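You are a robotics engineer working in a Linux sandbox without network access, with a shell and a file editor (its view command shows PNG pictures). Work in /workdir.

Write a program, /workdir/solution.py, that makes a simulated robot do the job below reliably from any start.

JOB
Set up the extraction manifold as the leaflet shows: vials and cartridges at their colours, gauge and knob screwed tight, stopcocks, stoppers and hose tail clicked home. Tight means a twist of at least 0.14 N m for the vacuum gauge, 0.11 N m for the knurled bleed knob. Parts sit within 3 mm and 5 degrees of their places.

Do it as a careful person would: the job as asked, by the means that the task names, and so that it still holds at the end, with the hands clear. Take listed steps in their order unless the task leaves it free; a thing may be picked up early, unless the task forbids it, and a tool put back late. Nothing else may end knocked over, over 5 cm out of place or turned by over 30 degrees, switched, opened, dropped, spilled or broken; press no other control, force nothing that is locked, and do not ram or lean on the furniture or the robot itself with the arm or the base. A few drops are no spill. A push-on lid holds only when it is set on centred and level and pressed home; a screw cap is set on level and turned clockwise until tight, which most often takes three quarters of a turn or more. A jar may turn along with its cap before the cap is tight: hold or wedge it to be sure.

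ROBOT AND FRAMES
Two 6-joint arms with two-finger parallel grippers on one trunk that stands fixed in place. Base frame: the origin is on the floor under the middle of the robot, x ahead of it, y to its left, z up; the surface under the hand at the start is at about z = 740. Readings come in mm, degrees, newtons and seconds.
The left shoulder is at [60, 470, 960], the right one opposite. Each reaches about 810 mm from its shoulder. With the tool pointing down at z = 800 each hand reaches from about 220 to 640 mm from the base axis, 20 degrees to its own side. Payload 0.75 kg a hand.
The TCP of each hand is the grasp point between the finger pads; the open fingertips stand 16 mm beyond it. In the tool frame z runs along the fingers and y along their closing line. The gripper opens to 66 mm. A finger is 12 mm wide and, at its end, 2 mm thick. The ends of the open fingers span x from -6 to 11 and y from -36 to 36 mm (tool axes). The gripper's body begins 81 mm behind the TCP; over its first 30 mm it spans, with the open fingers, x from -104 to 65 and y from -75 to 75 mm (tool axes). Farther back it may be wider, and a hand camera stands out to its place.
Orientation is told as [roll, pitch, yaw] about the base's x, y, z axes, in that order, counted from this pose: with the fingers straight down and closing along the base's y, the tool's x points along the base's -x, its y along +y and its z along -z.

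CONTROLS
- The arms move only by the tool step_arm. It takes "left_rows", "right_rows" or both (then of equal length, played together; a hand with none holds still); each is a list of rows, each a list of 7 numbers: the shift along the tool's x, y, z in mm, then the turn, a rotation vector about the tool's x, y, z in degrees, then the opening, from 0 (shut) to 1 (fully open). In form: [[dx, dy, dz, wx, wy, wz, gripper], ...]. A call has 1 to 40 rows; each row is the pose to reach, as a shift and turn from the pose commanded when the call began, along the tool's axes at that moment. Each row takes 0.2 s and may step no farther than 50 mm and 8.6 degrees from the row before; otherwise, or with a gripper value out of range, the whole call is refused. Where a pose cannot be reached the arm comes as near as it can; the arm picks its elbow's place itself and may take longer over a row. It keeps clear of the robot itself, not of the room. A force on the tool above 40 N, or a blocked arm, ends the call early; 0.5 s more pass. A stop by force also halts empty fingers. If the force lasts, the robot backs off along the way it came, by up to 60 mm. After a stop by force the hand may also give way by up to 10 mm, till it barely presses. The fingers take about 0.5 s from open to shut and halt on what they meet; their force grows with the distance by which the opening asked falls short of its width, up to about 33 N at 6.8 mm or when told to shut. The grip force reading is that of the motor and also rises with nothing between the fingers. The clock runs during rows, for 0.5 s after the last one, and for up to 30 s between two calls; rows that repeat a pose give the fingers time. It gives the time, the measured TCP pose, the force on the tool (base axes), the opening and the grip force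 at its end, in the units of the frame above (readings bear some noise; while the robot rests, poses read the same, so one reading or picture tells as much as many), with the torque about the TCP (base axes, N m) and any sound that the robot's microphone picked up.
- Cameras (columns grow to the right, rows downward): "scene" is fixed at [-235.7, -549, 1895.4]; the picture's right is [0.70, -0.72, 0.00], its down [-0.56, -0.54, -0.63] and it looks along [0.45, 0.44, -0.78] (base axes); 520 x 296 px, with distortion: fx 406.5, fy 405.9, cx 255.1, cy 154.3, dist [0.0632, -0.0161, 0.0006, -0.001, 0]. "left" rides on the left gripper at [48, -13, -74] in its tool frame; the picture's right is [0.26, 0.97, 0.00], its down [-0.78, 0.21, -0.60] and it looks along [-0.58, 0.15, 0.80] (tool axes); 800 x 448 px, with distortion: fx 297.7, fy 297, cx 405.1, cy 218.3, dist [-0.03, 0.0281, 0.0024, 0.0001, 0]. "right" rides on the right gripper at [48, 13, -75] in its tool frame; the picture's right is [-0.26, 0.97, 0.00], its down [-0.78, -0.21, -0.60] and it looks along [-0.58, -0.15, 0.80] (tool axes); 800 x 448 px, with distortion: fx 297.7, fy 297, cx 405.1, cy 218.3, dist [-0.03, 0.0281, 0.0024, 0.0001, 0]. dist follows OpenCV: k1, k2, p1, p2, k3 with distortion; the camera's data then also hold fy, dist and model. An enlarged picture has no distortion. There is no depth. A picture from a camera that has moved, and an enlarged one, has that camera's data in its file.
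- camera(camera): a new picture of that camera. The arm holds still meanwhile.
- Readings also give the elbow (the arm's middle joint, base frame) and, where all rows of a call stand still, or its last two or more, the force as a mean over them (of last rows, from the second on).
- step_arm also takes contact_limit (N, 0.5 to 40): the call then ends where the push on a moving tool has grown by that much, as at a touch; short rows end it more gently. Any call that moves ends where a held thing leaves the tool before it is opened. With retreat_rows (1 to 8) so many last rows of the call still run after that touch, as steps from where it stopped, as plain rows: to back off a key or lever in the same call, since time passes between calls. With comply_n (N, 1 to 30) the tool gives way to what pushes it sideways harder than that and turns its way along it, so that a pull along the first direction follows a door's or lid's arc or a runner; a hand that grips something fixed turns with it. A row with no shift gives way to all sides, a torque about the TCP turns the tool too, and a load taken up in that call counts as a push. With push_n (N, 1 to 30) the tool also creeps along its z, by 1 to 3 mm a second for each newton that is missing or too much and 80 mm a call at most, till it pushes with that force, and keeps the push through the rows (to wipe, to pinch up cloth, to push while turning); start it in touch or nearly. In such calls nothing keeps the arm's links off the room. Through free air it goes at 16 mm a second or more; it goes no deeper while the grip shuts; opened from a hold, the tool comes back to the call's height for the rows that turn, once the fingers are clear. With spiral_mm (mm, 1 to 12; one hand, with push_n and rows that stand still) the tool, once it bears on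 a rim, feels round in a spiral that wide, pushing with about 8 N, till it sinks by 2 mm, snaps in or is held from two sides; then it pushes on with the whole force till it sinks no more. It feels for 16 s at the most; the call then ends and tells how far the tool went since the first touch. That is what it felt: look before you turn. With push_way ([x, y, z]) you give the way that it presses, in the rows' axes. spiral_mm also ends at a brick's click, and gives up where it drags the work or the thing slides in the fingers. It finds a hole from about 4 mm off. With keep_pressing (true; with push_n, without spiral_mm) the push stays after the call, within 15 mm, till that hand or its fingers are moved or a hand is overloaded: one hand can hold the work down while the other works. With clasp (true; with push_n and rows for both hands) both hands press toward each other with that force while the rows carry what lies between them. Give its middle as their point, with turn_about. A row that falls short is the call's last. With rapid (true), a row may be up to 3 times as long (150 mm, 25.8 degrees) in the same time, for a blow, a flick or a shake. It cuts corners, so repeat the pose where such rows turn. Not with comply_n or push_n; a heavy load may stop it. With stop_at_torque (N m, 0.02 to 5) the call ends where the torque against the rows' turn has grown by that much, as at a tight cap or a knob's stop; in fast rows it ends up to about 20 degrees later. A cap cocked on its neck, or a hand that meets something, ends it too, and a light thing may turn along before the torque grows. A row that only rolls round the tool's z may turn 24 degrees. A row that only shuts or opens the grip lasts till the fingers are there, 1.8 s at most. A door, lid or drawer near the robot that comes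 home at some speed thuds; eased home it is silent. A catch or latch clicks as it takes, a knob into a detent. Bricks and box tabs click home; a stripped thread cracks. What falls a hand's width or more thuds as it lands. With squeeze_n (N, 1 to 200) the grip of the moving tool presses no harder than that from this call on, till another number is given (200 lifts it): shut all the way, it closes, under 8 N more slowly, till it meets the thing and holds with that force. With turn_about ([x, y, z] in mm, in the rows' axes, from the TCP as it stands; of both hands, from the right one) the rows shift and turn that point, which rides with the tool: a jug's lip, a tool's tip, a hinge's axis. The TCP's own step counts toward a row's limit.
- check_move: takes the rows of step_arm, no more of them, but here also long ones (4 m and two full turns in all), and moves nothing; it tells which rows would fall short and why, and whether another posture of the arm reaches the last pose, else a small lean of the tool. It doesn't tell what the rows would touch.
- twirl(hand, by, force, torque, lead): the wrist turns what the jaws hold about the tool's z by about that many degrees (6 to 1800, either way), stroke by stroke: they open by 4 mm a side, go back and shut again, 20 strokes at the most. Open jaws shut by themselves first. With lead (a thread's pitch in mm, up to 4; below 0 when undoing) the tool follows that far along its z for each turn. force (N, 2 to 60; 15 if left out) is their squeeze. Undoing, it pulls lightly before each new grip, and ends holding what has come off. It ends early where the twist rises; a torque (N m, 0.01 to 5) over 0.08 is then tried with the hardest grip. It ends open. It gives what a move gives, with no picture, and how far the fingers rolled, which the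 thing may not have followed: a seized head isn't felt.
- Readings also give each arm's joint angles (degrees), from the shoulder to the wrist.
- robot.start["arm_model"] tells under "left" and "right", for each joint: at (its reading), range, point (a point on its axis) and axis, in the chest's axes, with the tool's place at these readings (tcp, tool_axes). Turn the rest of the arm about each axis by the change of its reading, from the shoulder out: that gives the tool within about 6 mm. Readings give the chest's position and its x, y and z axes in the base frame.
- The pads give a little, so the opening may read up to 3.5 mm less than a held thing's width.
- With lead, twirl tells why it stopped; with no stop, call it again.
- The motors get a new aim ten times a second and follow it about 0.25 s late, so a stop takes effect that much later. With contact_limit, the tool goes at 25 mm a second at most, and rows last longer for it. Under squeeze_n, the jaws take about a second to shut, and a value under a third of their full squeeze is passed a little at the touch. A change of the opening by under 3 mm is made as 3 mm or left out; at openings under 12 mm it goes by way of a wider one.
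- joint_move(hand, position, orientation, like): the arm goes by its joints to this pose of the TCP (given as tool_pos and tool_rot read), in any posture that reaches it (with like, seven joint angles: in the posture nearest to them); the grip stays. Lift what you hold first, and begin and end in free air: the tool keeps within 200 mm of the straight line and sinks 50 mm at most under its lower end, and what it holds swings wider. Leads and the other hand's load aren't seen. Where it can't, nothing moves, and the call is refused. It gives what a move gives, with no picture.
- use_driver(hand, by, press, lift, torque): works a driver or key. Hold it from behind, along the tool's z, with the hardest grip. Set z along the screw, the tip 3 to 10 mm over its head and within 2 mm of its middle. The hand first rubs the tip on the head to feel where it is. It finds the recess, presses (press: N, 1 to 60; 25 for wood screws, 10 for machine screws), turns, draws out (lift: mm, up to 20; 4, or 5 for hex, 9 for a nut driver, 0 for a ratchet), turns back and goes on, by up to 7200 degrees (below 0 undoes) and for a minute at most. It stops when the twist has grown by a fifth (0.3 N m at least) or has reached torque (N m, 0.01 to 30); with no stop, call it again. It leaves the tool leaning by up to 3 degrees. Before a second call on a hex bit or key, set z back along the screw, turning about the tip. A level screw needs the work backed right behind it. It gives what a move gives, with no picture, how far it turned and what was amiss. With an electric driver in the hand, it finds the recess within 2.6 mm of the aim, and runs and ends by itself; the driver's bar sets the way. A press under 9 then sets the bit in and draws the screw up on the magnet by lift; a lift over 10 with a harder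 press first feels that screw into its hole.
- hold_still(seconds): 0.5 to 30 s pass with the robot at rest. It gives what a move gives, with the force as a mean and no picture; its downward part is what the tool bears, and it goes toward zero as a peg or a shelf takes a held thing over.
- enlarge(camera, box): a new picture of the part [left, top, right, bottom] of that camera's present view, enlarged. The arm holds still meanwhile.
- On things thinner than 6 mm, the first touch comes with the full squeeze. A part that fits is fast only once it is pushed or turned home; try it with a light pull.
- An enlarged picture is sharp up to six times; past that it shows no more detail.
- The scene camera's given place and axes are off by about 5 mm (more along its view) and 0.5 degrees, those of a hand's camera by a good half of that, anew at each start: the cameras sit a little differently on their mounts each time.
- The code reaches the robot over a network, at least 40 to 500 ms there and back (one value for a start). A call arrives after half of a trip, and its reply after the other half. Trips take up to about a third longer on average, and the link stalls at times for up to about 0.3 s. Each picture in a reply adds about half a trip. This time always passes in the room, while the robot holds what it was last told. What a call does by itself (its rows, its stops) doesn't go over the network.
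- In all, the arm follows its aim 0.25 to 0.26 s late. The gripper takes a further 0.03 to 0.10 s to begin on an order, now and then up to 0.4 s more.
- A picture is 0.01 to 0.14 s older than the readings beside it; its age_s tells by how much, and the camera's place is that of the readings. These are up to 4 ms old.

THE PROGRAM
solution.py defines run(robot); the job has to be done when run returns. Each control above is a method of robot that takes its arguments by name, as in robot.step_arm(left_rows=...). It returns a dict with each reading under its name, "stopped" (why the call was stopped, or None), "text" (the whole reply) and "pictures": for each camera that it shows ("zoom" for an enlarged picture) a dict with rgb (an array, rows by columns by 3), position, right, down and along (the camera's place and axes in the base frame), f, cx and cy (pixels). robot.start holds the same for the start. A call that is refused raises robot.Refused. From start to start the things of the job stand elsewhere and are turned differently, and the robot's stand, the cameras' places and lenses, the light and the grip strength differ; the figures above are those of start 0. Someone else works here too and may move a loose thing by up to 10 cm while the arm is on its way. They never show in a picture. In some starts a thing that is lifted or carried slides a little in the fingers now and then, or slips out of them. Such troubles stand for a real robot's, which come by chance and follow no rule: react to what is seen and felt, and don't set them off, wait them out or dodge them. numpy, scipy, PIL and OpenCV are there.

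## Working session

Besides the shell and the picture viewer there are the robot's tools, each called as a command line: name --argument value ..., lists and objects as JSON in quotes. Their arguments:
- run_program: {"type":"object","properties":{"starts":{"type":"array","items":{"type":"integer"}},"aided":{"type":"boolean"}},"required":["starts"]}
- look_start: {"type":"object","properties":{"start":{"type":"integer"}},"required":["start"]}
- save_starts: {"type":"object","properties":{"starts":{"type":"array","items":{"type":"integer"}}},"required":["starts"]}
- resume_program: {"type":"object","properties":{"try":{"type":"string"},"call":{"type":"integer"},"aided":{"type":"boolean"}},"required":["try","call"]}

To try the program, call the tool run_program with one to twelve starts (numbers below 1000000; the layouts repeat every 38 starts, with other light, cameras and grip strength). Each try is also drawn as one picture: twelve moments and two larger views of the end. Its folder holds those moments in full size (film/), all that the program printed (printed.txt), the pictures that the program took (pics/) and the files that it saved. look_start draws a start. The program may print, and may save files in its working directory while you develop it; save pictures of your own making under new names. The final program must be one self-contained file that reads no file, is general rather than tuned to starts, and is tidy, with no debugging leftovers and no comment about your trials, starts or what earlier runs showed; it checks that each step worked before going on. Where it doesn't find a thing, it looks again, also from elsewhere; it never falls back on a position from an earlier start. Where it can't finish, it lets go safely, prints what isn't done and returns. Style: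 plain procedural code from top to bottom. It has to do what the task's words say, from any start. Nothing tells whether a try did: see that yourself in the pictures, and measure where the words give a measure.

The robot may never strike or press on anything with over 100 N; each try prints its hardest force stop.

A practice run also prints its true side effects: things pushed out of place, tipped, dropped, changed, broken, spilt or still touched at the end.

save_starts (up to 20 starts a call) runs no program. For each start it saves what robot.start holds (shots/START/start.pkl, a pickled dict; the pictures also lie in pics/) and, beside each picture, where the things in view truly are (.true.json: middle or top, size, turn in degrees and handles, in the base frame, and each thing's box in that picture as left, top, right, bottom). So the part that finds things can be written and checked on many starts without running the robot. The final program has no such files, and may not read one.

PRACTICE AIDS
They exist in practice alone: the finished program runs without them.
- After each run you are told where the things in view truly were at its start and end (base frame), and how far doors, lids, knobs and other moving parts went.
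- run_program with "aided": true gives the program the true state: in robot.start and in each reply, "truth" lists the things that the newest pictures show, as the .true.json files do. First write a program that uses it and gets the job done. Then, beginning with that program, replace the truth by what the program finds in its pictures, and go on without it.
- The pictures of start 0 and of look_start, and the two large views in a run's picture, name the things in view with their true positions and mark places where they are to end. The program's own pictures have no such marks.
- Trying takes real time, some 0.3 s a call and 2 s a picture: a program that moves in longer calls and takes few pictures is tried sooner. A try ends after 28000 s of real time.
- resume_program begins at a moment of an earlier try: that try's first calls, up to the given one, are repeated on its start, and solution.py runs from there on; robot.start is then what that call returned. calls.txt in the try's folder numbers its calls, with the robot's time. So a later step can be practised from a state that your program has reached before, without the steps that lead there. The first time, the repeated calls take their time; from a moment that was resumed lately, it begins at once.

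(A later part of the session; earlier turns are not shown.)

run_program --starts '[0,7,30]' --aided true

```text
start 0: the program ran to its end; ended at 97 s after 40 calls; force stops 0; side effects: none; picture: runs/012_start0/film.png
truly, at the start (base frame, mm): glass manifold chamber middle [436.0, 187.0, 797.0], turned 65.0 degrees; vial carrier middle [283.0, 522.0, 788.0], turned -91.0 degrees; manifold cover middle [618.0, 541.0, 772.0], turned -147.0 degrees; red collection vial middle [382.0, 501.0, 786.0], turned 145.0 degrees; red extraction cartridge middle [442.0, -133.0, 790.0], turned -95.0 degrees; yellow collection vial middle [409.0, 657.0, 786.0], turned 171.0 degrees; yellow extraction cartridge middle [667.0, -170.0, 782.0], turned 42.0 degrees; green collection vial middle [391.0, 412.0, 786.0], turned -88.0 degrees; green extraction cartridge middle [544.0, -97.0, 782.0], turned -31.0 degrees; blue collection vial middle [448.0, 540.0, 786.0], turned -27.0 degrees; blue extraction cartridge middle [535.0, -164.0, 782.0], turned -137.0 degrees; stopcock middle [382.0, -84.0, 769.0], turned -95.0 degrees; stopcock middle [378.0, -127.0, 769.0], turned -95.0 degrees; stopcock middle [375.0, -171.0, 769.0], turned -95.0 degrees; stopcock middle [556.0, -351.0, 745.0], turned -31.0 degrees; port stopper middle [326.0, -79.0, 763.0], turned -95.0 degrees
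truly, at the end (base frame, mm): glass manifold chamber middle [436.0, 187.0, 797.0], turned 65.0 degrees; vial carrier middle [283.0, 522.0, 788.0], turned -91.0 degrees; manifold cover middle [618.0, 541.0, 772.0], turned -147.0 degrees; red collection vial middle [382.0, 501.0, 786.0], turned 145.0 degrees; red extraction cartridge middle [442.0, -133.0, 790.0], turned -95.0 degrees; yellow collection vial middle [409.0, 657.0, 786.0], turned 171.0 degrees; yellow extraction cartridge middle [667.0, -170.0, 782.0], turned 42.0 degrees; green collection vial middle [391.0, 412.0, 786.0], turned -88.0 degrees; green extraction cartridge middle [544.0, -97.0, 782.0], turned -31.0 degrees; blue collection vial middle [448.0, 540.0, 786.0], turned -27.0 degrees; blue extraction cartridge middle [535.0, -164.0, 782.0], turned -137.0 degrees; stopcock middle [382.0, -84.0, 769.0], turned -95.0 degrees; stopcock middle [378.0, -127.0, 769.0], turned -95.0 degrees; stopcock middle [375.0, -171.0, 769.0], turned -95.0 degrees; stopcock middle [556.0, -351.0, 745.0], turned -31.0 degrees; port stopper middle [326.0, -79.0, 763.0], turned -95.0 degrees
                   ~~~~~~~~~~~~~^^^^^^^^^^^
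  File "/workdir/src/70_survey.py", line 176, in calibrate_arm
    travel(hand, q, dwell=1)
    ~~~~~~^^^^^^^^^^^^^^^^^^
  File "/workdir/src/65_room.py", line 151, in travel
    raise Trouble(f"the {hand} arm was stopped on its way: {reply['stopped']}")
lib.Trouble: the left arm was stopped on its way: out of reach

cpu 7 calls 40

start 7: the program ran to its end; ended at 92 s after 35 calls; force stops 0; side effects: none; picture: runs/012_start7/film.png
truly, at the start (base frame, mm): glass manifold chamber middle [466.0, 190.0, 797.0], turned 81.0 degrees; vial carrier middle [277.0, 497.0, 788.0], turned -94.0 degrees; manifold cover middle [598.0, 540.0, 772.0], turned -175.0 degrees; red collection vial middle [331.0, 306.0, 786.0], turned 161.0 degrees; red extraction cartridge middle [596.0, -146.0, 782.0], turned -31.0 degrees; yellow collection vial middle [383.0, 694.0, 786.0], turned -167.0 degrees; yellow extraction cartridge middle [505.0, -221.0, 790.0], turned -90.0 degrees; green collection vial middle [480.0, 438.0, 786.0], turned 24.0 degrees; green extraction cartridge middle [536.0, 2.0, 752.0], turned -6.0 degrees; blue collection vial middle [391.0, 642.0, 786.0], turned -112.0 degrees; blue extraction cartridge middle [573.0, -215.0, 782.0], turned 83.0 degrees; stopcock middle [419.0, -48.0, 745.0], turned 92.0 degrees; stopcock middle [441.0, -133.0, 769.0], turned -90.0 degrees; stopcock middle [441.0, -177.0, 769.0], turned -90.0 degrees; stopcock middle [559.0, -289.0, 745.0], turned 14.0 degrees; port stopper middle [387.0, -27.0, 746.0], turned 10.0 degrees
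truly, at the end (base frame, mm): glass manifold chamber middle [466.0, 190.0, 797.0], turned 81.0 degrees; vial carrier middle [277.0, 497.0, 788.0], turned -94.0 degrees; manifold cover middle [598.0, 540.0, 772.0], turned -175.0 degrees; red collection vial middle [331.0, 306.0, 786.0], turned 161.0 degrees; red extraction cartridge middle [596.0, -146.0, 782.0], turned -31.0 degrees; yellow collection vial middle [383.0, 694.0, 786.0], turned -167.0 degrees; yellow extraction cartridge middle [505.0, -221.0, 790.0], turned -90.0 degrees; green collection vial middle [480.0, 438.0, 786.0], turned 24.0 degrees; green extraction cartridge middle [536.0, 2.0, 752.0], turned -6.0 degrees; blue collection vial middle [391.0, 642.0, 786.0], turned -112.0 degrees; blue extraction cartridge middle [573.0, -215.0, 782.0], turned 83.0 degrees; stopcock middle [419.0, -48.0, 745.0], turned 92.0 degrees; stopcock middle [441.0, -133.0, 769.0], turned -90.0 degrees; stopcock middle [441.0, -177.0, 769.0], turned -90.0 degrees; stopcock middle [559.0, -289.0, 745.0], turned 14.0 degrees; port stopper middle [387.0, -27.0, 746.0], turned 10.0 degrees
                   ~~~~~~~~~~~~~^^^^^^^^^^^
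  File "/workdir/src/70_survey.py", line 176, in calibrate_arm
    travel(hand, q, dwell=1)
    ~~~~~~^^^^^^^^^^^^^^^^^^
  File "/workdir/src/65_room.py", line 151, in travel
    raise Trouble(f"the {hand} arm was stopped on its way: {reply['stopped']}")
lib.Trouble: the left arm was stopped on its way: out of reach

cpu 7 calls 35

start 30: the program ran to its end; ended at 79 s after 34 calls; force stops 0; side effects: none; picture: runs/012_start30/film.png
truly, at the start (base frame, mm): glass manifold chamber middle [542.0, 192.0, 797.0], turned -82.0 degrees; vial carrier middle [338.0, 483.0, 788.0], turned -88.0 degrees; manifold cover middle [598.0, 540.0, 772.0], turned -101.0 degrees; red collection vial middle [455.0, 484.0, 786.0], turned -14.0 degrees; red extraction cartridge middle [555.0, -133.0, 790.0], turned -90.0 degrees; yellow collection vial middle [425.0, 603.0, 786.0], turned -9.0 degrees; yellow extraction cartridge middle [562.0, -299.0, 782.0], turned 50.0 degrees; green collection vial middle [394.0, 301.0, 786.0], turned 9.0 degrees; green extraction cartridge middle [582.0, -23.0, 752.0], turned -5.0 degrees; blue collection vial middle [485.0, 562.0, 786.0], turned 34.0 degrees; blue extraction cartridge middle [615.0, -184.0, 782.0], turned -85.0 degrees; stopcock middle [491.0, -41.0, 745.0], turned 163.0 degrees; stopcock middle [491.0, -133.0, 769.0], turned -90.0 degrees; stopcock middle [491.0, -177.0, 769.0], turned -90.0 degrees; stopcock middle [491.0, -221.0, 769.0], turned -90.0 degrees; port stopper middle [407.0, -8.0, 746.0], turned 177.0 degrees
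truly, at the end (base frame, mm): glass manifold chamber middle [542.0, 192.0, 797.0], turned -82.0 degrees; vial carrier middle [338.0, 483.0, 788.0], turned -88.0 degrees; manifold cover middle [598.0, 540.0, 772.0], turned -101.0 degrees; red collection vial middle [455.0, 484.0, 786.0], turned -14.0 degrees; red extraction cartridge middle [555.0, -133.0, 790.0], turned -90.0 degrees; yellow collection vial middle [425.0, 603.0, 786.0], turned -9.0 degrees; yellow extraction cartridge middle [562.0, -299.0, 782.0], turned 50.0 degrees; green collection vial middle [394.0, 301.0, 786.0], turned 9.0 degrees; green extraction cartridge middle [582.0, -23.0, 752.0], turned -5.0 degrees; blue collection vial middle [485.0, 562.0, 786.0], turned 34.0 degrees; blue extraction cartridge middle [615.0, -184.0, 782.0], turned -85.0 degrees; stopcock middle [491.0, -41.0, 745.0], turned 163.0 degrees; stopcock middle [491.0, -133.0, 769.0], turned -90.0 degrees; stopcock middle [491.0, -177.0, 769.0], turned -90.0 degrees; stopcock middle [491.0, -221.0, 769.0], turned -90.0 degrees; port stopper middle [407.0, -8.0, 746.0], turned 177.0 degrees
                     ~~~~~~~~~~~~~~^^^^^^
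           ~~~~~~~~~~~~^^
Refused: row 18 steps farther than a row can; nothing moved

cpu 7 calls 33
```

```bash
cd /workdir; ls; ls src tools runs; wc -l src/*.py tools/*.py
```

```text
cal1.pkl
pics
runs
shots
solution.py
src
start0
tools
v
runs:
002_start1
004_start0
005_start0
006_start0
007_start0
007_start11
007_start3
007_start5
007_start7
007_start9
008_start0
008_start7
009_start0
010_start0
010_start3
011_start3
012_start0
012_start30
012_start7

src:
00_head.py
10_maths.py
20_shapes.py
30_views.py
40_calib.py
50_find.py
60_move.py
65_room.py
70_survey.py

tools:
__pycache__
ana.py
cal1.py
cal2.py
dev.py
lib.py
live.py
mont.py
   14 src/00_head.py
  177 src/10_maths.py
  105 src/20_shapes.py
  196 src/30_views.py
  108 src/40_calib.py
   52 src/50_find.py
  110 src/60_move.py
  151 src/65_room.py
  203 src/70_survey.py
   89 tools/ana.py
   21 tools/cal1.py
   57 tools/cal2.py
   50 tools/dev.py
   93 tools/lib.py
   37 tools/live.py
   14 tools/mont.py
 1477 total
```

```bash
cd /workdir; cat src/00_head.py src/10_maths.py src/20_shapes.py
```

```text
"""Sets up the extraction manifold: fittings, carrier, vials, cover, stoppers, stopcocks, cartridges."""
from types import SimpleNamespace as Record

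import cv2
import numpy as np
from scipy.spatial.transform import Rotation

S = Record()  # all that is known of the robot and the bench; run() fills it


class Trouble(Exception):
    """A step did not work out."""


# ------------------------------------------------------------------ poses (4 x 4, mm and radians)

DEG = np.pi / 180
EX, EY, EZ = np.eye(3)


def unit(v):
    v = np.asarray(v, float)
    return v / (np.linalg.norm(v, axis=-1, keepdims=True) + 1e-12)


def norm(v):
    return np.linalg.norm(v, axis=-1)


def dot(a, b):
    return (a * b).sum(-1)


def turn(v):
    """Rotation matrices from rotation vectors."""
    v = np.asarray(v, float)
    if v.ndim == 1:
        return cv2.Rodrigues(v)[0]
    return Rotation.from_rotvec(v.reshape(-1, 3)).as_matrix().reshape(v.shape + (3,))


def turn_vector(R):
    if R.ndim == 2:
        return Rotation.from_matrix(R).as_rotvec()
    return Rotation.from_matrix(R.reshape(-1, 3, 3)).as_rotvec().reshape(R.shape[:-1])


def about(axis, angle):
    """Rotation matrices about the x (0), y (1) or z (2) axis."""
    c, s = np.cos(angle), np.sin(angle)
    R = np.zeros(np.shape(angle) + (3, 3))
    i, j = (axis + 1) % 3, (axis + 2) % 3
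    R[..., axis, axis] = 1
    R[..., i, i] = R[..., j, j] = c
    R[..., j, i], R[..., i, j] = s, -s
    return R


def pose(R=np.eye(3), p=np.zeros(3)):
    R, p = np.asarray(R, float), np.asarray(p, float)
    T = np.zeros(np.broadcast_shapes(R.shape[:-2], p.shape[:-1]) + (4, 4))
    T[..., :3, :3], T[..., :3, 3], T[..., 3, 3] = R, p, 1
    return T


def shift(x, y, z):
    return pose(p=[x, y, z])


def level(x, y, z, yaw):
    return pose(about(2, yaw), np.stack(np.broadcast_arrays(x, y, z), -1))


def yaw_of(T):
    return np.arctan2(T[..., 1, 0], T[..., 0, 0])


def inv(T):
    R = np.swapaxes(T[..., :3, :3], -1, -2)
    return pose(R, -(R @ T[..., :3, 3:])[..., 0])


def apply(T, X):
    """Points X (n x 3, or one point) carried by the pose or poses T."""
    X = np.asarray(X, float)
    if X.ndim == 1:
        return T[..., :3, :3] @ X + T[..., :3, 3]
    return X @ np.swapaxes(T[..., :3, :3], -1, -2) + T[..., None, :3, 3]


def nudge(d):
    """A pose from a shift and a rotation vector."""
    d = np.asarray(d, float)
    return pose(turn(d[..., 3:]), d[..., :3])


def gap(A, B):
    """The shift and rotation vector that lead from A to B, in A's axes."""
    D = inv(A) @ B
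    return np.concatenate([D[..., :3, 3], turn_vector(D[..., :3, :3])], -1)


def wrap(a):
    return (a + np.pi) % (2 * np.pi) - np.pi


def angle_between(a, b):
    return np.arccos(np.clip(dot(unit(a), unit(b)), -1, 1))


def swing(a, b):
    """The least rotation that takes direction a to direction b."""
    axis = np.cross(a, b)
    if norm(axis) < 1e-9:
        axis = np.cross(a, [.36, .48, .8])
    return turn(unit(axis) * angle_between(a, b))


# ------------------------------------------------------------------ the arms' geometry

HANDS = ("left", "right")
OTHER = {"left": "right", "right": "left"}
SIDE = {"left": 1, "right": -1}
SHOULDER = {h: np.array([60., 470. * SIDE[h], 960.]) for h in HANDS}
UPPER_ARM, FOREARM, HAND_LENGTH = np.array([59.55, 0, 300]), 300., 199.7
JOINT_AXES = (2, 1, 1, 2, 1, 2)
TOOL_DOWN = np.diag([-1., 1, -1])
FULL_OPENING = 66.


def chain(hand, q):
    """For joint angles q: a point on each joint's axis, the axes, and the tool's pose."""
    q = np.asarray(q, float)
    R, frames = np.eye(3), []
    for k, axis in enumerate(JOINT_AXES):
        R = R @ about(axis, q[..., k])
        frames.append(R)
    elbow = SHOULDER[hand] + frames[1] @ UPPER_ARM
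    wrist = elbow + FOREARM * frames[2][..., 2]
    shoulder = SHOULDER[hand] + 0 * elbow
    points = np.stack([shoulder, shoulder, elbow, wrist, wrist, wrist], -2)
    axes = np.stack([F[..., axis] for F, axis in zip(frames, JOINT_AXES)], -2)
    return points, axes, pose(R, wrist + HAND_LENGTH * R[..., 2])


def forward(hand, q):
    return chain(hand, q)[2]


def jacobian(hand, q):
    points, axes, T = chain(hand, q)
    return np.vstack([np.cross(axes, T[:3, 3] - points).T, axes.T])


def backward(hand, T):
    """Joint angles for tool poses T, with the wrist bent downward; NaN where out of reach."""
    d = T[..., :3, 3] - HAND_LENGTH * T[..., :3, 2] - SHOULDER[hand]
    upper, slant = norm(UPPER_ARM), np.arctan2(UPPER_ARM[0], UPPER_ARM[2])
    c = (dot(d, d) - upper ** 2 - FOREARM ** 2) / (2 * upper * FOREARM)
    bend = np.arccos(np.where(abs(c) <= 1, c, np.nan))
    waist = np.arctan2(d[..., 1], d[..., 0])
    lean = (np.arctan2(np.hypot(d[..., 0], d[..., 1]), d[..., 2]) - slant
            - np.arctan2(FOREARM * np.sin(bend), upper + FOREARM * np.cos(bend)))
    M = about(1, -(lean + bend + slant)) @ about(2, -waist) @ T[..., :3, :3]
    return np.stack([waist, lean, bend + slant, np.arctan2(M[..., 1, 2], M[..., 0, 2]),
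                     np.arccos(np.clip(M[..., 2, 2], -1, 1)), np.arctan2(M[..., 2, 1], -M[..., 2, 0])], -1)


def flipped(q):
    """The same tool pose with the wrist bent the other way."""
    return np.concatenate([q[..., :3], wrap(q[..., 3:4] + np.pi), -q[..., 4:5], wrap(q[..., 5:] + np.pi)], -1)


def backward_near(hand, T, near):
    q = backward(hand, T)
    other = flipped(q)
    return np.where((norm(wrap(q - near)) <= norm(wrap(other - near)))[..., None], q, other)


def weight_torque(hand, q):
    """Roughly what the arm's own weight asks of each joint, in N m."""
    points, axes, T = chain(hand, q)
    shoulder, elbow, wrist = points[..., 1, :], points[..., 2, :], points[..., 3, :]
    masses = ((.8, (shoulder + elbow) / 2, 2), (.6, .45 * elbow + .55 * wrist, 3),
              (.9, wrist + 80 * T[..., :3, 2] - 10 * T[..., :3, 0], 6))
    torque = 0
    for kg, centre, carriers in masses:
        lever = centre[..., None, :] - points
        moment = lever[..., 0] * axes[..., 1] - lever[..., 1] * axes[..., 0]
        torque = torque + kg * .00981 * moment * (np.arange(6) < carriers)
    return torque


# ------------------------------------------------------------------ the shapes of things

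TABLE = 740.
COLOUR_PLACES = {"red": -84., "yellow": -40., "green": 40., "blue": 84.}
CIRCLE = 1.002 * np.stack([np.cos(np.arange(36) * 10 * DEG), np.sin(np.arange(36) * 10 * DEG)], 1)


def piece(stuff, *layers):
    """A convex piece of one material (None: not looked for), spanned by outlines (n x 2) at heights."""
    points = np.vstack([np.c_[outline, np.full(len(outline), z)] for outline, z in layers])
    least, most = points.min(0), points.max(0)
    return Record(stuff=stuff, points=points, low=least[2], high=most[2], middle=(least + most) / 2,
                  half=(most - least) / 2, round=len(layers[0][0]) == len(CIRCLE))


def drum(stuff, *profile, at=(0, 0)):
    """A round piece from pairs of radius and height."""
    return piece(stuff, *[(CIRCLE * radius + at, z) for radius, z in profile])


def oblong(length, width, at=(0, 0), corner=0.):
    signs = np.array([[1, 1], [-1, 1], [-1, -1], [1, -1]])
    if corner == 0:
        return signs * [length / 2, width / 2] + at
    arc = CIRCLE[0:10:3] * corner + [length / 2 - corner, width / 2 - corner]
    return np.vstack([arc * s for s in signs]) + at


def finger(side, width):
    """One finger of a gripper that is so far open, in the tool's frame: its blade and its knuckle."""
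    def layer(x0, x1, y0, y1, z):
        return oblong(x1 - x0, y1 - y0, ((x0 + x1) / 2, side * (width + y0 + y1) / 2)), z
    waist = layer(-21.3, 18, 5, 25.7, -38)
    knuckle = [layer(-26, 21.6 + 12 * np.cos(a), 6, 31, -57 - 12 * np.sin(a)) for a in np.arange(-3, 3) * .5]
    return [piece("black", layer(-2.7, 7.2, -.1, 1.7, 16.5), waist), piece("black", layer(-21.3, 10, 5, 25.7, -38), *knuckle)]


def plate(stuff, length, width, low, high, bevel, corner=0., at=(0, 0)):
    inner, outer = oblong(length - 2 * bevel, width - 2 * bevel, at, corner), oblong(length, width, at, corner)
    return piece(stuff, (inner, low), (outer, low + bevel), (outer, high - bevel), (inner, high))


def colour_squares(length, width, y, z):
    return [piece(colour, (oblong(length, width, (x, y)), z)) for colour, x in COLOUR_PLACES.items()]


def block(length, width, low, high, at=(0, 0), stuff=None):
    return piece(stuff, (oblong(length, width, at), low), (oblong(length, width, at), high))


def lattice(length, width, columns, rows, at=(0, 0), hollow=False):
    points = np.stack(np.meshgrid(np.linspace(-.5, .5, columns), np.linspace(-.5, .5, rows)), -1).reshape(-1, 2)
    return points[(abs(points).max(1) > .49) | (not hollow)] * [length, width] + at


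def rest(name, height, probes, tilt=np.eye(3), round=False):
    """A way for a thing to rest: its pose above the spot that it rests on, and the probes that find it so."""
    return Record(name=name, T=pose(tilt, [0, 0, height]), probes=probes, round=round)


PORTS = {colour: (x, 0.) for colour, x in COLOUR_PLACES.items()}
SPARE_PORTS = [(-62., 36.), (62., 36.)]
STUDS = {"gauge": (180.3, 28.6), "knob": (161.5, -32.7), "hose tail": (208.3, -32.7)}
TRAY_HOLES = [(x, y) for y in (90, 30) for x in (-66, -22, 22, 66)] + [(-66, -30), (-22, -30)]
TRAY_TOP, BLOCK_TOP, RIM, COVER_TOP, COVER_UNDERSIDE, CARRIER_TOP = 18., 34., 115., 36., 26., 42.

SHAPES = {
    "chamber": [plate("block", 108, 110, 0, BLOCK_TOP, 2.5, at=(174, 0)),
                drum("brass", (3.8, BLOCK_TOP), (3.8, BLOCK_TOP + 11), at=STUDS["gauge"]),
                drum("brass", (4, BLOCK_TOP), (4, BLOCK_TOP + 9.5), at=STUDS["knob"]),
                drum("steel", (2.8, BLOCK_TOP), (2.8, BLOCK_TOP + 8), at=STUDS["hose tail"]),
                block(240, 110, 0, 8), *[block(240, 5, 0, RIM, (0, y)) for y in (-52.5, 52.5)],
                *[block(5, 110, 0, RIM, (x, 0)) for x in (-117.5, 117.5)]],
    "cover": [plate("white", 240, 110, COVER_UNDERSIDE, COVER_TOP, 2), *colour_squares(26, 24, -36, COVER_TOP + .1),
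              drum("black", (11.9, COVER_TOP + .2), (11.9, 60), (10, 63)),
              *[drum("hole", (2.8, 45), at=at) for at in [*PORTS.values(), *SPARE_PORTS]],
              *[drum(None, (6, COVER_TOP), (6, 45), at=at) for at in [*PORTS.values(), *SPARE_PORTS]],
              block(220, 90, 0, COVER_UNDERSIDE)],
    "carrier": [plate("white", 220, 90, CARRIER_TOP - 2, CARRIER_TOP, .3, 6), *colour_squares(26, 18, -31, CARRIER_TOP + .01),
                *[drum("hole", (14.7, CARRIER_TOP + .01), at=at) for at in PORTS.values()],
                drum(None, (9, CARRIER_TOP), (9, 96)), block(220, 90, 0, CARRIER_TOP)],
    "tray": [plate("tray", 180, 240, 0, TRAY_TOP, .8, 8), *[drum("black", (2.9, TRAY_TOP + .01), at=at) for at in TRAY_HOLES]],
    "leaflet": [block(420, 297, -1, 0, stuff="pale"), block(420, 297, -70, -1)],
}
LEAFLET_LEAN = about(0, 63 * DEG)
RESTS = {
    "chamber": [rest("upright", 0, [
        ("block", 1, BLOCK_TOP, lattice(70, 85, 4, 4, (178, 0))),
        ("table", .7, BLOCK_TOP, np.r_[lattice(70, 150, 3, 2, (180, 0)), lattice(0, 80, 1, 3, (248, 0))]),
        ("brass", .4, BLOCK_TOP + 7, [STUDS["gauge"]]), ("brass", .4, BLOCK_TOP + 7, [STUDS["knob"]]),
        ("glass", .3, 60, lattice(180, 60, 4, 2))])],
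    "cover": [rest("upright", 0, [
        ("white", 1, COVER_TOP, lattice(225, 98, 6, 3, hollow=True)), ("white", -1, COVER_TOP, lattice(270, 140, 6, 3, hollow=True)),
        ("black", .4, 55, [(0, 0)]), *[(c, .4, COVER_TOP, [(x, -36)]) for c, x in COLOUR_PLACES.items()]])],
    "carrier": [rest("upright", 0, [
        ("white", 1, CARRIER_TOP, lattice(208, 78, 6, 3, hollow=True)), ("white", -1, CARRIER_TOP, lattice(245, 115, 6, 3, hollow=True)),
        ("black", -.8, 55, [(0, 0)]), *[(c, .4, CARRIER_TOP, [(x, -31)]) for c, x in COLOUR_PLACES.items()]])],
    "tray": [rest("upright", 0, [
        ("tray", 1, TRAY_TOP, lattice(160, 220, 5, 6)), ("table", .7, TRAY_TOP, lattice(215, 275, 5, 6, hollow=True))])],
    "leaflet": [rest("upright", 132.3, [
        *[("pale", .25, 132.3 + y * np.sin(63 * DEG), lattice(400, 0, 9, 1, (0, y * np.cos(63 * DEG)))) for y in (-138, -70, 30, 138)],
        ("table", .5, 0, lattice(400, 0, 9, 1, (0, -82))), ("pale", -.4, 30, lattice(450, 0, 2, 1, (0, -52)))], LEAFLET_LEAN)],
}
```

```bash
cd /workdir; cat src/30_views.py src/40_calib.py src/50_find.py
```

```text
# ------------------------------------------------------------------ pictures

TABLE_TINT = np.array([140., 165., 190.])
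# For each material, as seen where the table has the tint above: the ranges of
# log brightness, log (red / green) and log (blue / green), and how fast the likeness falls outside them.
MATERIALS = {
    "table": ((4.75, 5.45, .15), (-.19, -.11, .025), (.09, .17, .025)),
    "tray": ((4.3, 4.9, .12), (-.07, .01, .025), (.07, .16, .03)),
    "block": ((4.6, 5.25, .12), (-.04, .04, .025), (.03, .11, .025)),
    "white": ((5.15, 6., .2), (-.03, .07, .025), (-.05, .05, .025)),
    "pale": ((4.6, 6., .2), (-.03, .07, .025), (-.05, .05, .025)),
    "steel": ((3.6, 6., .3), (-.05, .06, .025), (-.05, .07, .025)),
    "black": ((2., 4.1, .15), (-.1, .08, .06), (-.05, .2, .06)),
    "hole": ((2., 5., .2), (-.1, .1, .06), (-.1, .15, .06)),
    "glass": ((4.5, 5.4, .2), (-.16, -.05, .025), (.02, .1, .025)),
    "red": ((4., 5.4, .2), (.55, 1.6, .15), (-.15, .25, .07)),
    "orange": ((4., 5.4, .2), (.35, .9, .1), (-.8, -.22, .07)),
    "yellow": ((4.3, 5.5, .2), (.05, .3, .07), (-1.8, -.6, .18)),
    "brass": ((3.6, 5.6, .2), (.03, .35, .07), (-1.3, -.35, .12)),
    "green": ((3.8, 5.2, .2), (-1.4, -.45, .12), (-.7, -.2, .1)),
    "blue": ((3.8, 5.2, .2), (-.8, -.2, .1), (.45, 1.2, .1)),
}
STUFF = {name: k for k, name in enumerate([*MATERIALS, "ground"])}
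AROUND = np.array([STUFF["table" if name in ("tray", "block") else "ground"] for name in STUFF])


def learn_colours(hand, gain):
    """Tabulates, for a camera with this cast, how much each colour looks like each material."""
    rgb = np.indices((64, 64, 64), np.float32).reshape(3, -1) * 4 + 1.5
    r, g, b = rgb * np.float32(gain)[:, None] + 12
    tinted = np.maximum(np.clip((250 - rgb.max(0)) / 10, 0, 1), rgb.min(0) < 205)
    tones = np.log((r + g + b) / 3), tinted * np.log(r / g), tinted * np.log(b / g)
    table = []
    for ranges in MATERIALS.values():
        beyond = sum(((t - t.clip(low, high)) / fall) ** 2 for t, (low, high, fall) in zip(tones, ranges))
        table.append((255 / (1 + .25 * beyond) ** 2).astype(np.uint8))
    S.gain[hand] = gain
    S.likeness[hand] = np.array(table + [np.maximum(table[STUFF["table"]], table[STUFF["tray"]])])


def colour_codes(rgb):
    levels = rgb.astype(np.int32) >> 2
    return levels[..., 0] << 12 | levels[..., 1] << 6 | levels[..., 2]


def suits(hand, codes, inner, outer):
    """From -1 to 1: how much more colours look like the inner material than like the outer one."""
    return (S.likeness[hand][inner, codes] - S.likeness[hand][outer, codes].astype(np.float32)) / 255


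def make_view(hand, picture, q, width):
    """A picture without distortion, with the arm's state and a mask of the fingers."""
    rgb, f = np.ascontiguousarray(picture["rgb"]), float(picture["f"])
    centre = np.array([picture["cx"], picture["cy"]], float)
    blank = np.zeros(rgb.shape[:2], np.uint8)
    if np.any(picture.get("dist", 0)):
        lens, plain = (np.array([[f, 0, centre[0]], [0, fy, centre[1]], [0, 0, 1]]) for fy in (picture.get("fy", f), f))
        maps = cv2.initUndistortRectifyMap(lens, np.array(picture["dist"], float), None, plain, blank.shape[::-1], cv2.CV_32F)
        rgb = cv2.remap(rgb, *maps, cv2.INTER_CUBIC, borderMode=cv2.BORDER_REPLICATE)
        blank = cv2.remap(blank, *maps, cv2.INTER_NEAREST, borderValue=1)
    view = Record(hand=hand, rgb=rgb, blank=blank, f=f, centre=centre, q=np.array(q), width=width, maps={})
    view.hidden = finger_mask(view, (-1, 1), 3)
    return view


def pixels(view, X):
    """Where points, given in the camera's frame, lie in the picture."""
    return X[..., :2] / np.maximum(X[..., 2:], 1.) * view.f + view.centre


def sample(image, uv):
    uv = np.asarray(uv, np.float32)
    flat = uv.reshape(-1, uv.shape[-2], 2)
    values = cv2.remap(image, flat[..., 0], flat[..., 1], cv2.INTER_LINEAR, borderMode=cv2.BORDER_REPLICATE)
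    return values.reshape(uv.shape[:-1] + image.shape[2:])


def look_up(image, uv, outside):
    u, v = np.moveaxis(np.rint(uv).astype(int), -1, 0)
    inside = (u >= 2) & (u < image.shape[1] - 2) & (v >= 2) & (v < image.shape[0] - 2)
    return np.where(inside, image[v * inside, u * inside], outside)


def paint(view, T, shape):
    """Draws a shape whose pose in the camera's frame is T: which piece each pixel shows, and their outlines."""
    eye = inv(T)[:3, 3]
    order = sorted((p for p in shape if p.stuff),
                   key=lambda p: (-max(p.low - eye[2], eye[2] - p.high, 0), -norm(p.middle - eye)))
    labels, outlines = np.zeros(view.rgb.shape[:2], np.uint8), []
    for p in order:
        X = apply(T, p.points)
        ahead = X[:, 2] > 4
        if ahead.sum() < 3:
            continue
        uv = pixels(view, X[ahead])
        hull = cv2.convexHull(uv.astype(np.float32), returnPoints=False)[:, 0]
        outlines.append((p.stuff, p.points[ahead][hull], uv[hull]))
        cv2.fillConvexPoly(labels, np.rint(uv[hull].clip(-2e4, 2e4) * 16).astype(np.int32), len(outlines), shift=4)
    return labels, outlines


def finger_mask(view, sides, margin):
    shape = [p for side in sides for p in finger(side, view.width)]
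    mask = (paint(view, inv(mount(view.hand)), shape)[0] > 0).astype(np.uint8)
    return cv2.dilate(mask, np.ones((2 * margin + 1,) * 2, np.uint8)) | view.blank


def outline_marks(view, T, shape, spacing):
    """Points along the edges that the shape should show, with their outward normals and both sides' materials."""
    labels, outlines = paint(view, T, shape)
    found = []
    for k, (stuff, X, uv) in enumerate(outlines):
        X, uv = np.vstack([X, X[:1]]), np.vstack([uv, uv[:1]])
        steps = np.diff(uv, axis=0)
        way = np.r_[0, np.cumsum(norm(steps))]
        count = int(np.clip(way[-1] / spacing, 10, 600))
        at = (np.arange(count) + .5) * way[-1] / count
        side = np.minimum(np.searchsorted(way, at) - 1, len(steps) - 1)
        share = ((at - way[side]) / (norm(steps)[side] + 1e-9))[:, None]
        found.append(np.c_[X[side] * (1 - share) + X[side + 1] * share, unit(steps[side] @ [[0, -1], [1, 0]]),
                           np.full(count, k + 1)])
    found = np.vstack(found) if found else np.zeros((0, 6))
    X, normal, label = found[:, :3], found[:, 3:5], found[:, 5].astype(int)
    uv = pixels(view, apply(T, X))
    inner, outer = look_up(labels, uv - 1.5 * normal, 255), look_up(labels, uv + 1.5 * normal, 255)
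    stuffs = np.full(256, -1)
    stuffs[1:len(outlines) + 1] = [STUFF[o[0]] for o in outlines]
    keep = (inner == label) & (outer < label) & (stuffs[inner] != stuffs[outer]) & (look_up(view.hidden, uv, 1) == 0)
    inner, outer = stuffs[inner[keep]], stuffs[outer[keep]]
    return X[keep], uv[keep], normal[keep], inner, np.where(outer < 0, AROUND[inner], outer)


def find_edges(view, T, shape, reach):
    """Seeks each expected edge within reach (pixels) along its normal."""
    X, uv, normal, inner, outer = outline_marks(view, T, shape, max(5., min(reach, 10)))
    edges = Record(X=X, normal=normal, target=uv, weight=np.zeros(len(X)), offset=np.zeros(len(X)))
    if len(X) == 0:
        return edges
    step = max(.5, reach / 12)
    pad, half = max(2, int(round(2.5 / step)) + 1), max(1, int(round(1 / step)))
    s = np.arange(-int(reach / step) - pad, int(reach / step) + pad + 1) * step
    track = uv[:, None] + normal[:, None] * s[:, None]
    along = (normal @ [[0, 1], [-1, 0]])[:, None] * 1.2
    rgb = sum(sample(view.rgb, track + k * along).astype(np.float32) for k in (-1, 0, 1)) / 3
    fit = suits(view.hand, colour_codes(rgb), inner[:, None], outer[:, None])
    shut = look_up(view.hidden, track, 1) > 0
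    rgb *= S.gain[view.hand].astype(np.float32)
    slope, light_slope = (norm((v[:, 2 * half:] - v[:, :-2 * half])[:, pad - half:half - pad]) for v in (rgb, rgb ** 1.5))
    change = np.clip(fit[:, :-2 * pad] - fit[:, 2 * pad:], 0, 1.2) * (fit[:, :-2 * pad] > -.3)
    change = change * ~(shut[:, :-2 * pad] | shut[:, 2 * pad:])
    s = s[pad:-pad]
    best = (change * slope / (slope + 30) / (1 + .5 * (s / reach) ** 2)).argmax(1)
    near = abs(s - s[best][:, None]) <= max(1.6, step)
    mass = (np.maximum(light_slope - .6 * (light_slope * near).max(1)[:, None], 0) + 1e-9) * near
    edges.offset = (mass * s).sum(1) / mass.sum(1)
    edges.target = uv + normal * edges.offset[:, None]
    edges.weight = np.clip(change[np.arange(len(X)), best] * 2 - .2, 0, 1) * np.clip((slope * near).max(1) / 10 - .5, 0, 1)
    return edges


def edge_equations(view, T, edges):
    """How far the edges lie off, and how that changes with a small shift and turn of the thing in its own axes."""
    X = apply(T, edges.X)
    miss = dot(edges.target - pixels(view, X), edges.normal)
    pull = np.c_[edges.normal, -dot(edges.normal, X[:, :2]) / X[:, 2]] * (view.f / X[:, 2:]) @ T[:3, :3]
    return miss, np.c_[pull, np.cross(edges.X, pull)]


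def fit_shape(views, cameras, shape, T, slack, reaches=(12, 6, 3, 2)):
    """Moves the pose T till the shape's edges meet those in the views.

    slack (6 x 6) is the covariance of T. Gives the pose, the share of the edges
    that agree with it in each view, and how firmly they hold it (6 x 6)."""
    first, prior = T, np.linalg.inv(slack)
    for reach in reaches:
        found = [find_edges(v, inv(C) @ T, shape, reach) for v, C in zip(views, cameras)]
        for scale in (.6 * reach, .3 * reach, .18 * reach, .18 * reach):
            firmness, pull, shares, counts = np.zeros((6, 6)), np.zeros(6), [], []
            for v, C, edges in zip(views, cameras, found):
                miss, J = edge_equations(v, inv(C) @ T, edges)
                w = edges.weight / (1 + (miss / scale) ** 2) ** 1.5 / max(.6, .4 * reach) ** 2
                firmness += J.T @ (J * w[:, None])
                pull += J.T @ (w * miss)
                shares.append((edges.weight * (abs(miss) < 1 + v.f / 900)).sum() / (len(miss) + 3))
                counts.append(len(miss))
            T = T @ nudge(np.linalg.solve(firmness + prior, pull - prior @ gap(first, T)))
    return Record(T=T, shares=np.array(shares), counts=np.array(counts), firmness=firmness,
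                  share=np.dot(shares, counts) / (sum(counts) + 5))


def spread(T, place, angle):
    """The covariance, in T's own axes, of errors that are given along the base's axes (mm and degrees)."""
    R = np.kron(np.eye(2), T[:3, :3])
    return R.T @ np.diag(np.r_[np.broadcast_to(place, 3), np.broadcast_to(angle, 3) * DEG] ** 2) @ R


# ------------------------------------------------------------------ where the hands and cameras truly are

# For each arm: six joint offsets, three joints' give under weight, and the camera's shift and turn on its mount.
ARM_SLACK = np.r_[np.full(6, 3 * DEG), np.full(3, .25 * DEG), 4, 4, 6, np.full(3, .5 * DEG)]
GIVING_JOINTS = np.eye(6)[[1, 2, 4]]


def joint_errors(hand, q, errors=None):
    errors = S.errors[hand] if errors is None else errors
    return errors[:6] + errors[6:9] @ GIVING_JOINTS * weight_torque(hand, q)


def true_tool(hand, q, errors=None):
    return forward(hand, q + joint_errors(hand, q, errors))


def mount(hand, errors=None):
    """The camera's pose in the tool's frame."""
    return S.given_mount[hand] @ nudge((S.errors[hand] if errors is None else errors)[9:])


def camera_of(view):
    return true_tool(view.hand, view.q) @ mount(view.hand)


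def tool_reading(reply, hand):
    R = Rotation.from_euler("xyz", reply[hand + "_tool_rot"], degrees=True).as_matrix() @ TOOL_DOWN
    return pose(R, reply[hand + "_tool_pos"])


def joint_signs(hand):
    return np.array([-SIDE[hand], 1, 1, -SIDE[hand], 1, -SIDE[hand]]) * DEG


def joint_reading(reply, hand):
    """The joint angles that give the tool's pose as it is read."""
    q = np.array(reply[hand + "_joint angles"], float)[[0, 1, 3, 4, 5, 6]] * joint_signs(hand)
    read = tool_reading(reply, hand)
    weights = np.r_[np.ones(3), np.full(3, 1 / DEG)]
    T = forward(hand, q)
    miss = np.r_[read[:3, 3] - T[:3, 3], turn_vector(read[:3, :3] @ T[:3, :3].T)] * weights
    J = jacobian(hand, q) * weights[:, None]
    return q + np.linalg.solve(J.T @ J + np.eye(6) / DEG ** 2, J.T @ miss)


def picture_pose(picture):
    u, _, v = np.linalg.svd(np.array([picture["right"], picture["down"], picture["along"]], float).T)
    return pose(u @ v, picture["position"])


def note_sighting(view, plate, seen, firmness):
    """Keeps a plate's pose as a camera saw it (plate None: the hand's own fingers), to calibrate with."""
    if plate is None:
        blur = spread(np.eye(4), .1, .3)
    else:
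        lever = np.eye(6)
        lever[:3, 3:] = np.cross(np.eye(3), inv(seen)[:3, 3]).T * -1
        blur = lever @ spread(np.eye(4), .25, .07) @ lever.T
    values, axes = np.linalg.eigh(np.linalg.inv(np.linalg.inv(firmness + 1e-6 * np.eye(6)) + blur))
    S.sightings.append(Record(hand=view.hand, q=view.q, plate=plate, seen=seen, stay=plate and plate.stay,
                              weights=(axes * np.sqrt(values.clip(0))).T))


def calibrate(rounds=3):
    """Finds the arms' errors and the plates' poses that best explain all sightings."""
    stays = list({id(s.stay): s.stay for s in S.sightings if s.plate}.values())
    slot = {id(stay): k for k, stay in enumerate(stays)}
    size = len(ARM_SLACK)
    count = 2 * size + 6 * len(stays)
    for _ in range(rounds):
        normal, pull = np.zeros((count, count)), np.zeros(count)
        for k, hand in enumerate(HANDS):
            own = slice(k * size, (k + 1) * size)
            normal[own, own] += np.diag(ARM_SLACK ** -2)
            pull[own] -= S.errors[hand] / ARM_SLACK ** 2
            group = [s for s in S.sightings if s.hand == hand]
            if not group:
                continue
            q, seen = np.array([s.q for s in group]), np.array([s.seen for s in group])
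            loose = np.array([s.plate is not None for s in group])[:, None, None]
            places = np.array([s.stay.T if s.plate else np.eye(4) for s in group])

            def misses(errors):
                return gap(places, np.where(loose, true_tool(hand, q, errors), np.eye(4)) @ mount(hand, errors) @ seen)
            miss = misses(S.errors[hand])
            slopes = np.stack([(misses(S.errors[hand] + d) - miss) / d.sum() for d in np.diag(ARM_SLACK * 1e-3)], -1)
            for s, m, slope in zip(group, miss, slopes):
                J = np.zeros((6, count))
                J[:, own] = slope
                if s.plate:
                    J[:, 2 * size + 6 * slot[id(s.stay)]:][:, :6] = -np.eye(6)
                J, m = s.weights @ J, s.weights @ m
                s.misfit = norm(m)
                w = 1 / (1 + (s.misfit / 5) ** 2) if _ or S.calibrated else 1 / (1 + s.misfit / 5)
                normal += w * J.T @ J
                pull -= w * J.T @ m
        for k, stay in enumerate(stays):
            own, prior = slice(2 * size + 6 * k, 2 * size + 6 * k + 6), np.linalg.inv(stay.slack)
            normal[own, own] += prior
            pull[own] -= prior @ gap(level(*stay.T[:2, 3], stay.height, yaw_of(stay.T)), stay.T)
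        S.doubt = np.linalg.inv(normal)
        step = S.doubt @ pull
        for k, hand in enumerate(HANDS):
            S.errors[hand] = S.errors[hand] + step[k * size:(k + 1) * size]
        for k, stay in enumerate(stays):
            stay.T = stay.T @ nudge(step[2 * size + 6 * k:][:6])


# ------------------------------------------------------------------ finding things

BENCH = np.array([[150., -560.], [850., 950.]])


def material_map(view, stuff):
    """For each pixel, how much it looks like a material, from 1 to 255; 0 where the fingers are."""
    if stuff not in view.maps:
        likeness, k = S.likeness[view.hand], STUFF[stuff]
        table = likeness[k] if stuff in ("table", "ground") else cv2.subtract(likeness[k], likeness[AROUND[k]]).ravel()
        view.maps[stuff] = np.maximum(table, 1)[colour_codes(cv2.blur(view.rgb, (3, 3)))] * (view.hidden == 0)
    return view.maps[stuff]


def layer_map(views, cameras, stuff, z, corner, cell, size):
    """A map of the level plane at height z: how much each spot looks like the material, over the views that see it."""
    total, seen = np.zeros(size[::-1], np.float32), np.zeros(size[::-1], np.float32)
    for view, camera in zip(views, cameras):
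        plane = (inv(camera) @ [[cell, 0, corner[0]], [0, cell, corner[1]], [0, 0, z], [0, 0, 1]])[:3]
        lens = np.array([[view.f, 0, view.centre[0]], [0, view.f, view.centre[1]], [0, 0, 1]])
        layer = cv2.warpPerspective(material_map(view, stuff), lens @ plane, size,
                                    flags=cv2.INTER_NEAREST | cv2.WARP_INVERSE_MAP)
        depth = plane[2, 0] * np.arange(size[0], dtype="f") + (plane[2, 1] * np.arange(size[1], dtype="f") + plane[2, 2])[:, None]
        weight = (layer > 0) * (depth > 40) * (depth < 800)
        total += weight * layer
        seen += weight
    return total / (255 * (seen + S.shyness)), seen


def vote(views, cameras, probes, region, cell, yaws, count, apart):
    """The best places (x, y, yaw, score) for a pattern of probes: groups of material, weight, height and points."""
    margin = int(max(abs(np.array(p[3])).max() for p in probes) * 1.42 / cell) + 2
    inner = np.ceil((region[1] - region[0]) / cell).astype(int)
    size = tuple(int(n) for n in inner + 2 * margin)
    layers = [layer_map(views, cameras, stuff, z, region[0] - margin * cell, cell, size)[0] * np.float32(weight / len(points))
              for stuff, weight, z, points in probes]
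    best, best_yaw = np.full(inner[::-1], -9., np.float32), np.zeros(inner[::-1], np.float32)
    for yaw in yaws:
        score = np.zeros_like(best)
        for layer, probe in zip(layers, probes):
            for i, j in np.rint(np.array(probe[3]) @ about(2, yaw)[:2, :2].T / cell).astype(int) + margin:
                score += layer[j:j + inner[1], i:i + inner[0]]
        best_yaw[score > best] = yaw
        np.maximum(best, score, out=best)
    places = []
    for _ in range(count):
        j, i = np.unravel_index(best.argmax(), best.shape)
        places.append((*(region[0] + cell * np.array([i, j])), float(best_yaw[j, i]), float(best[j, i])))
        cv2.circle(best, (int(i), int(j)), int(apart / cell), -9., -1)
    return places
```

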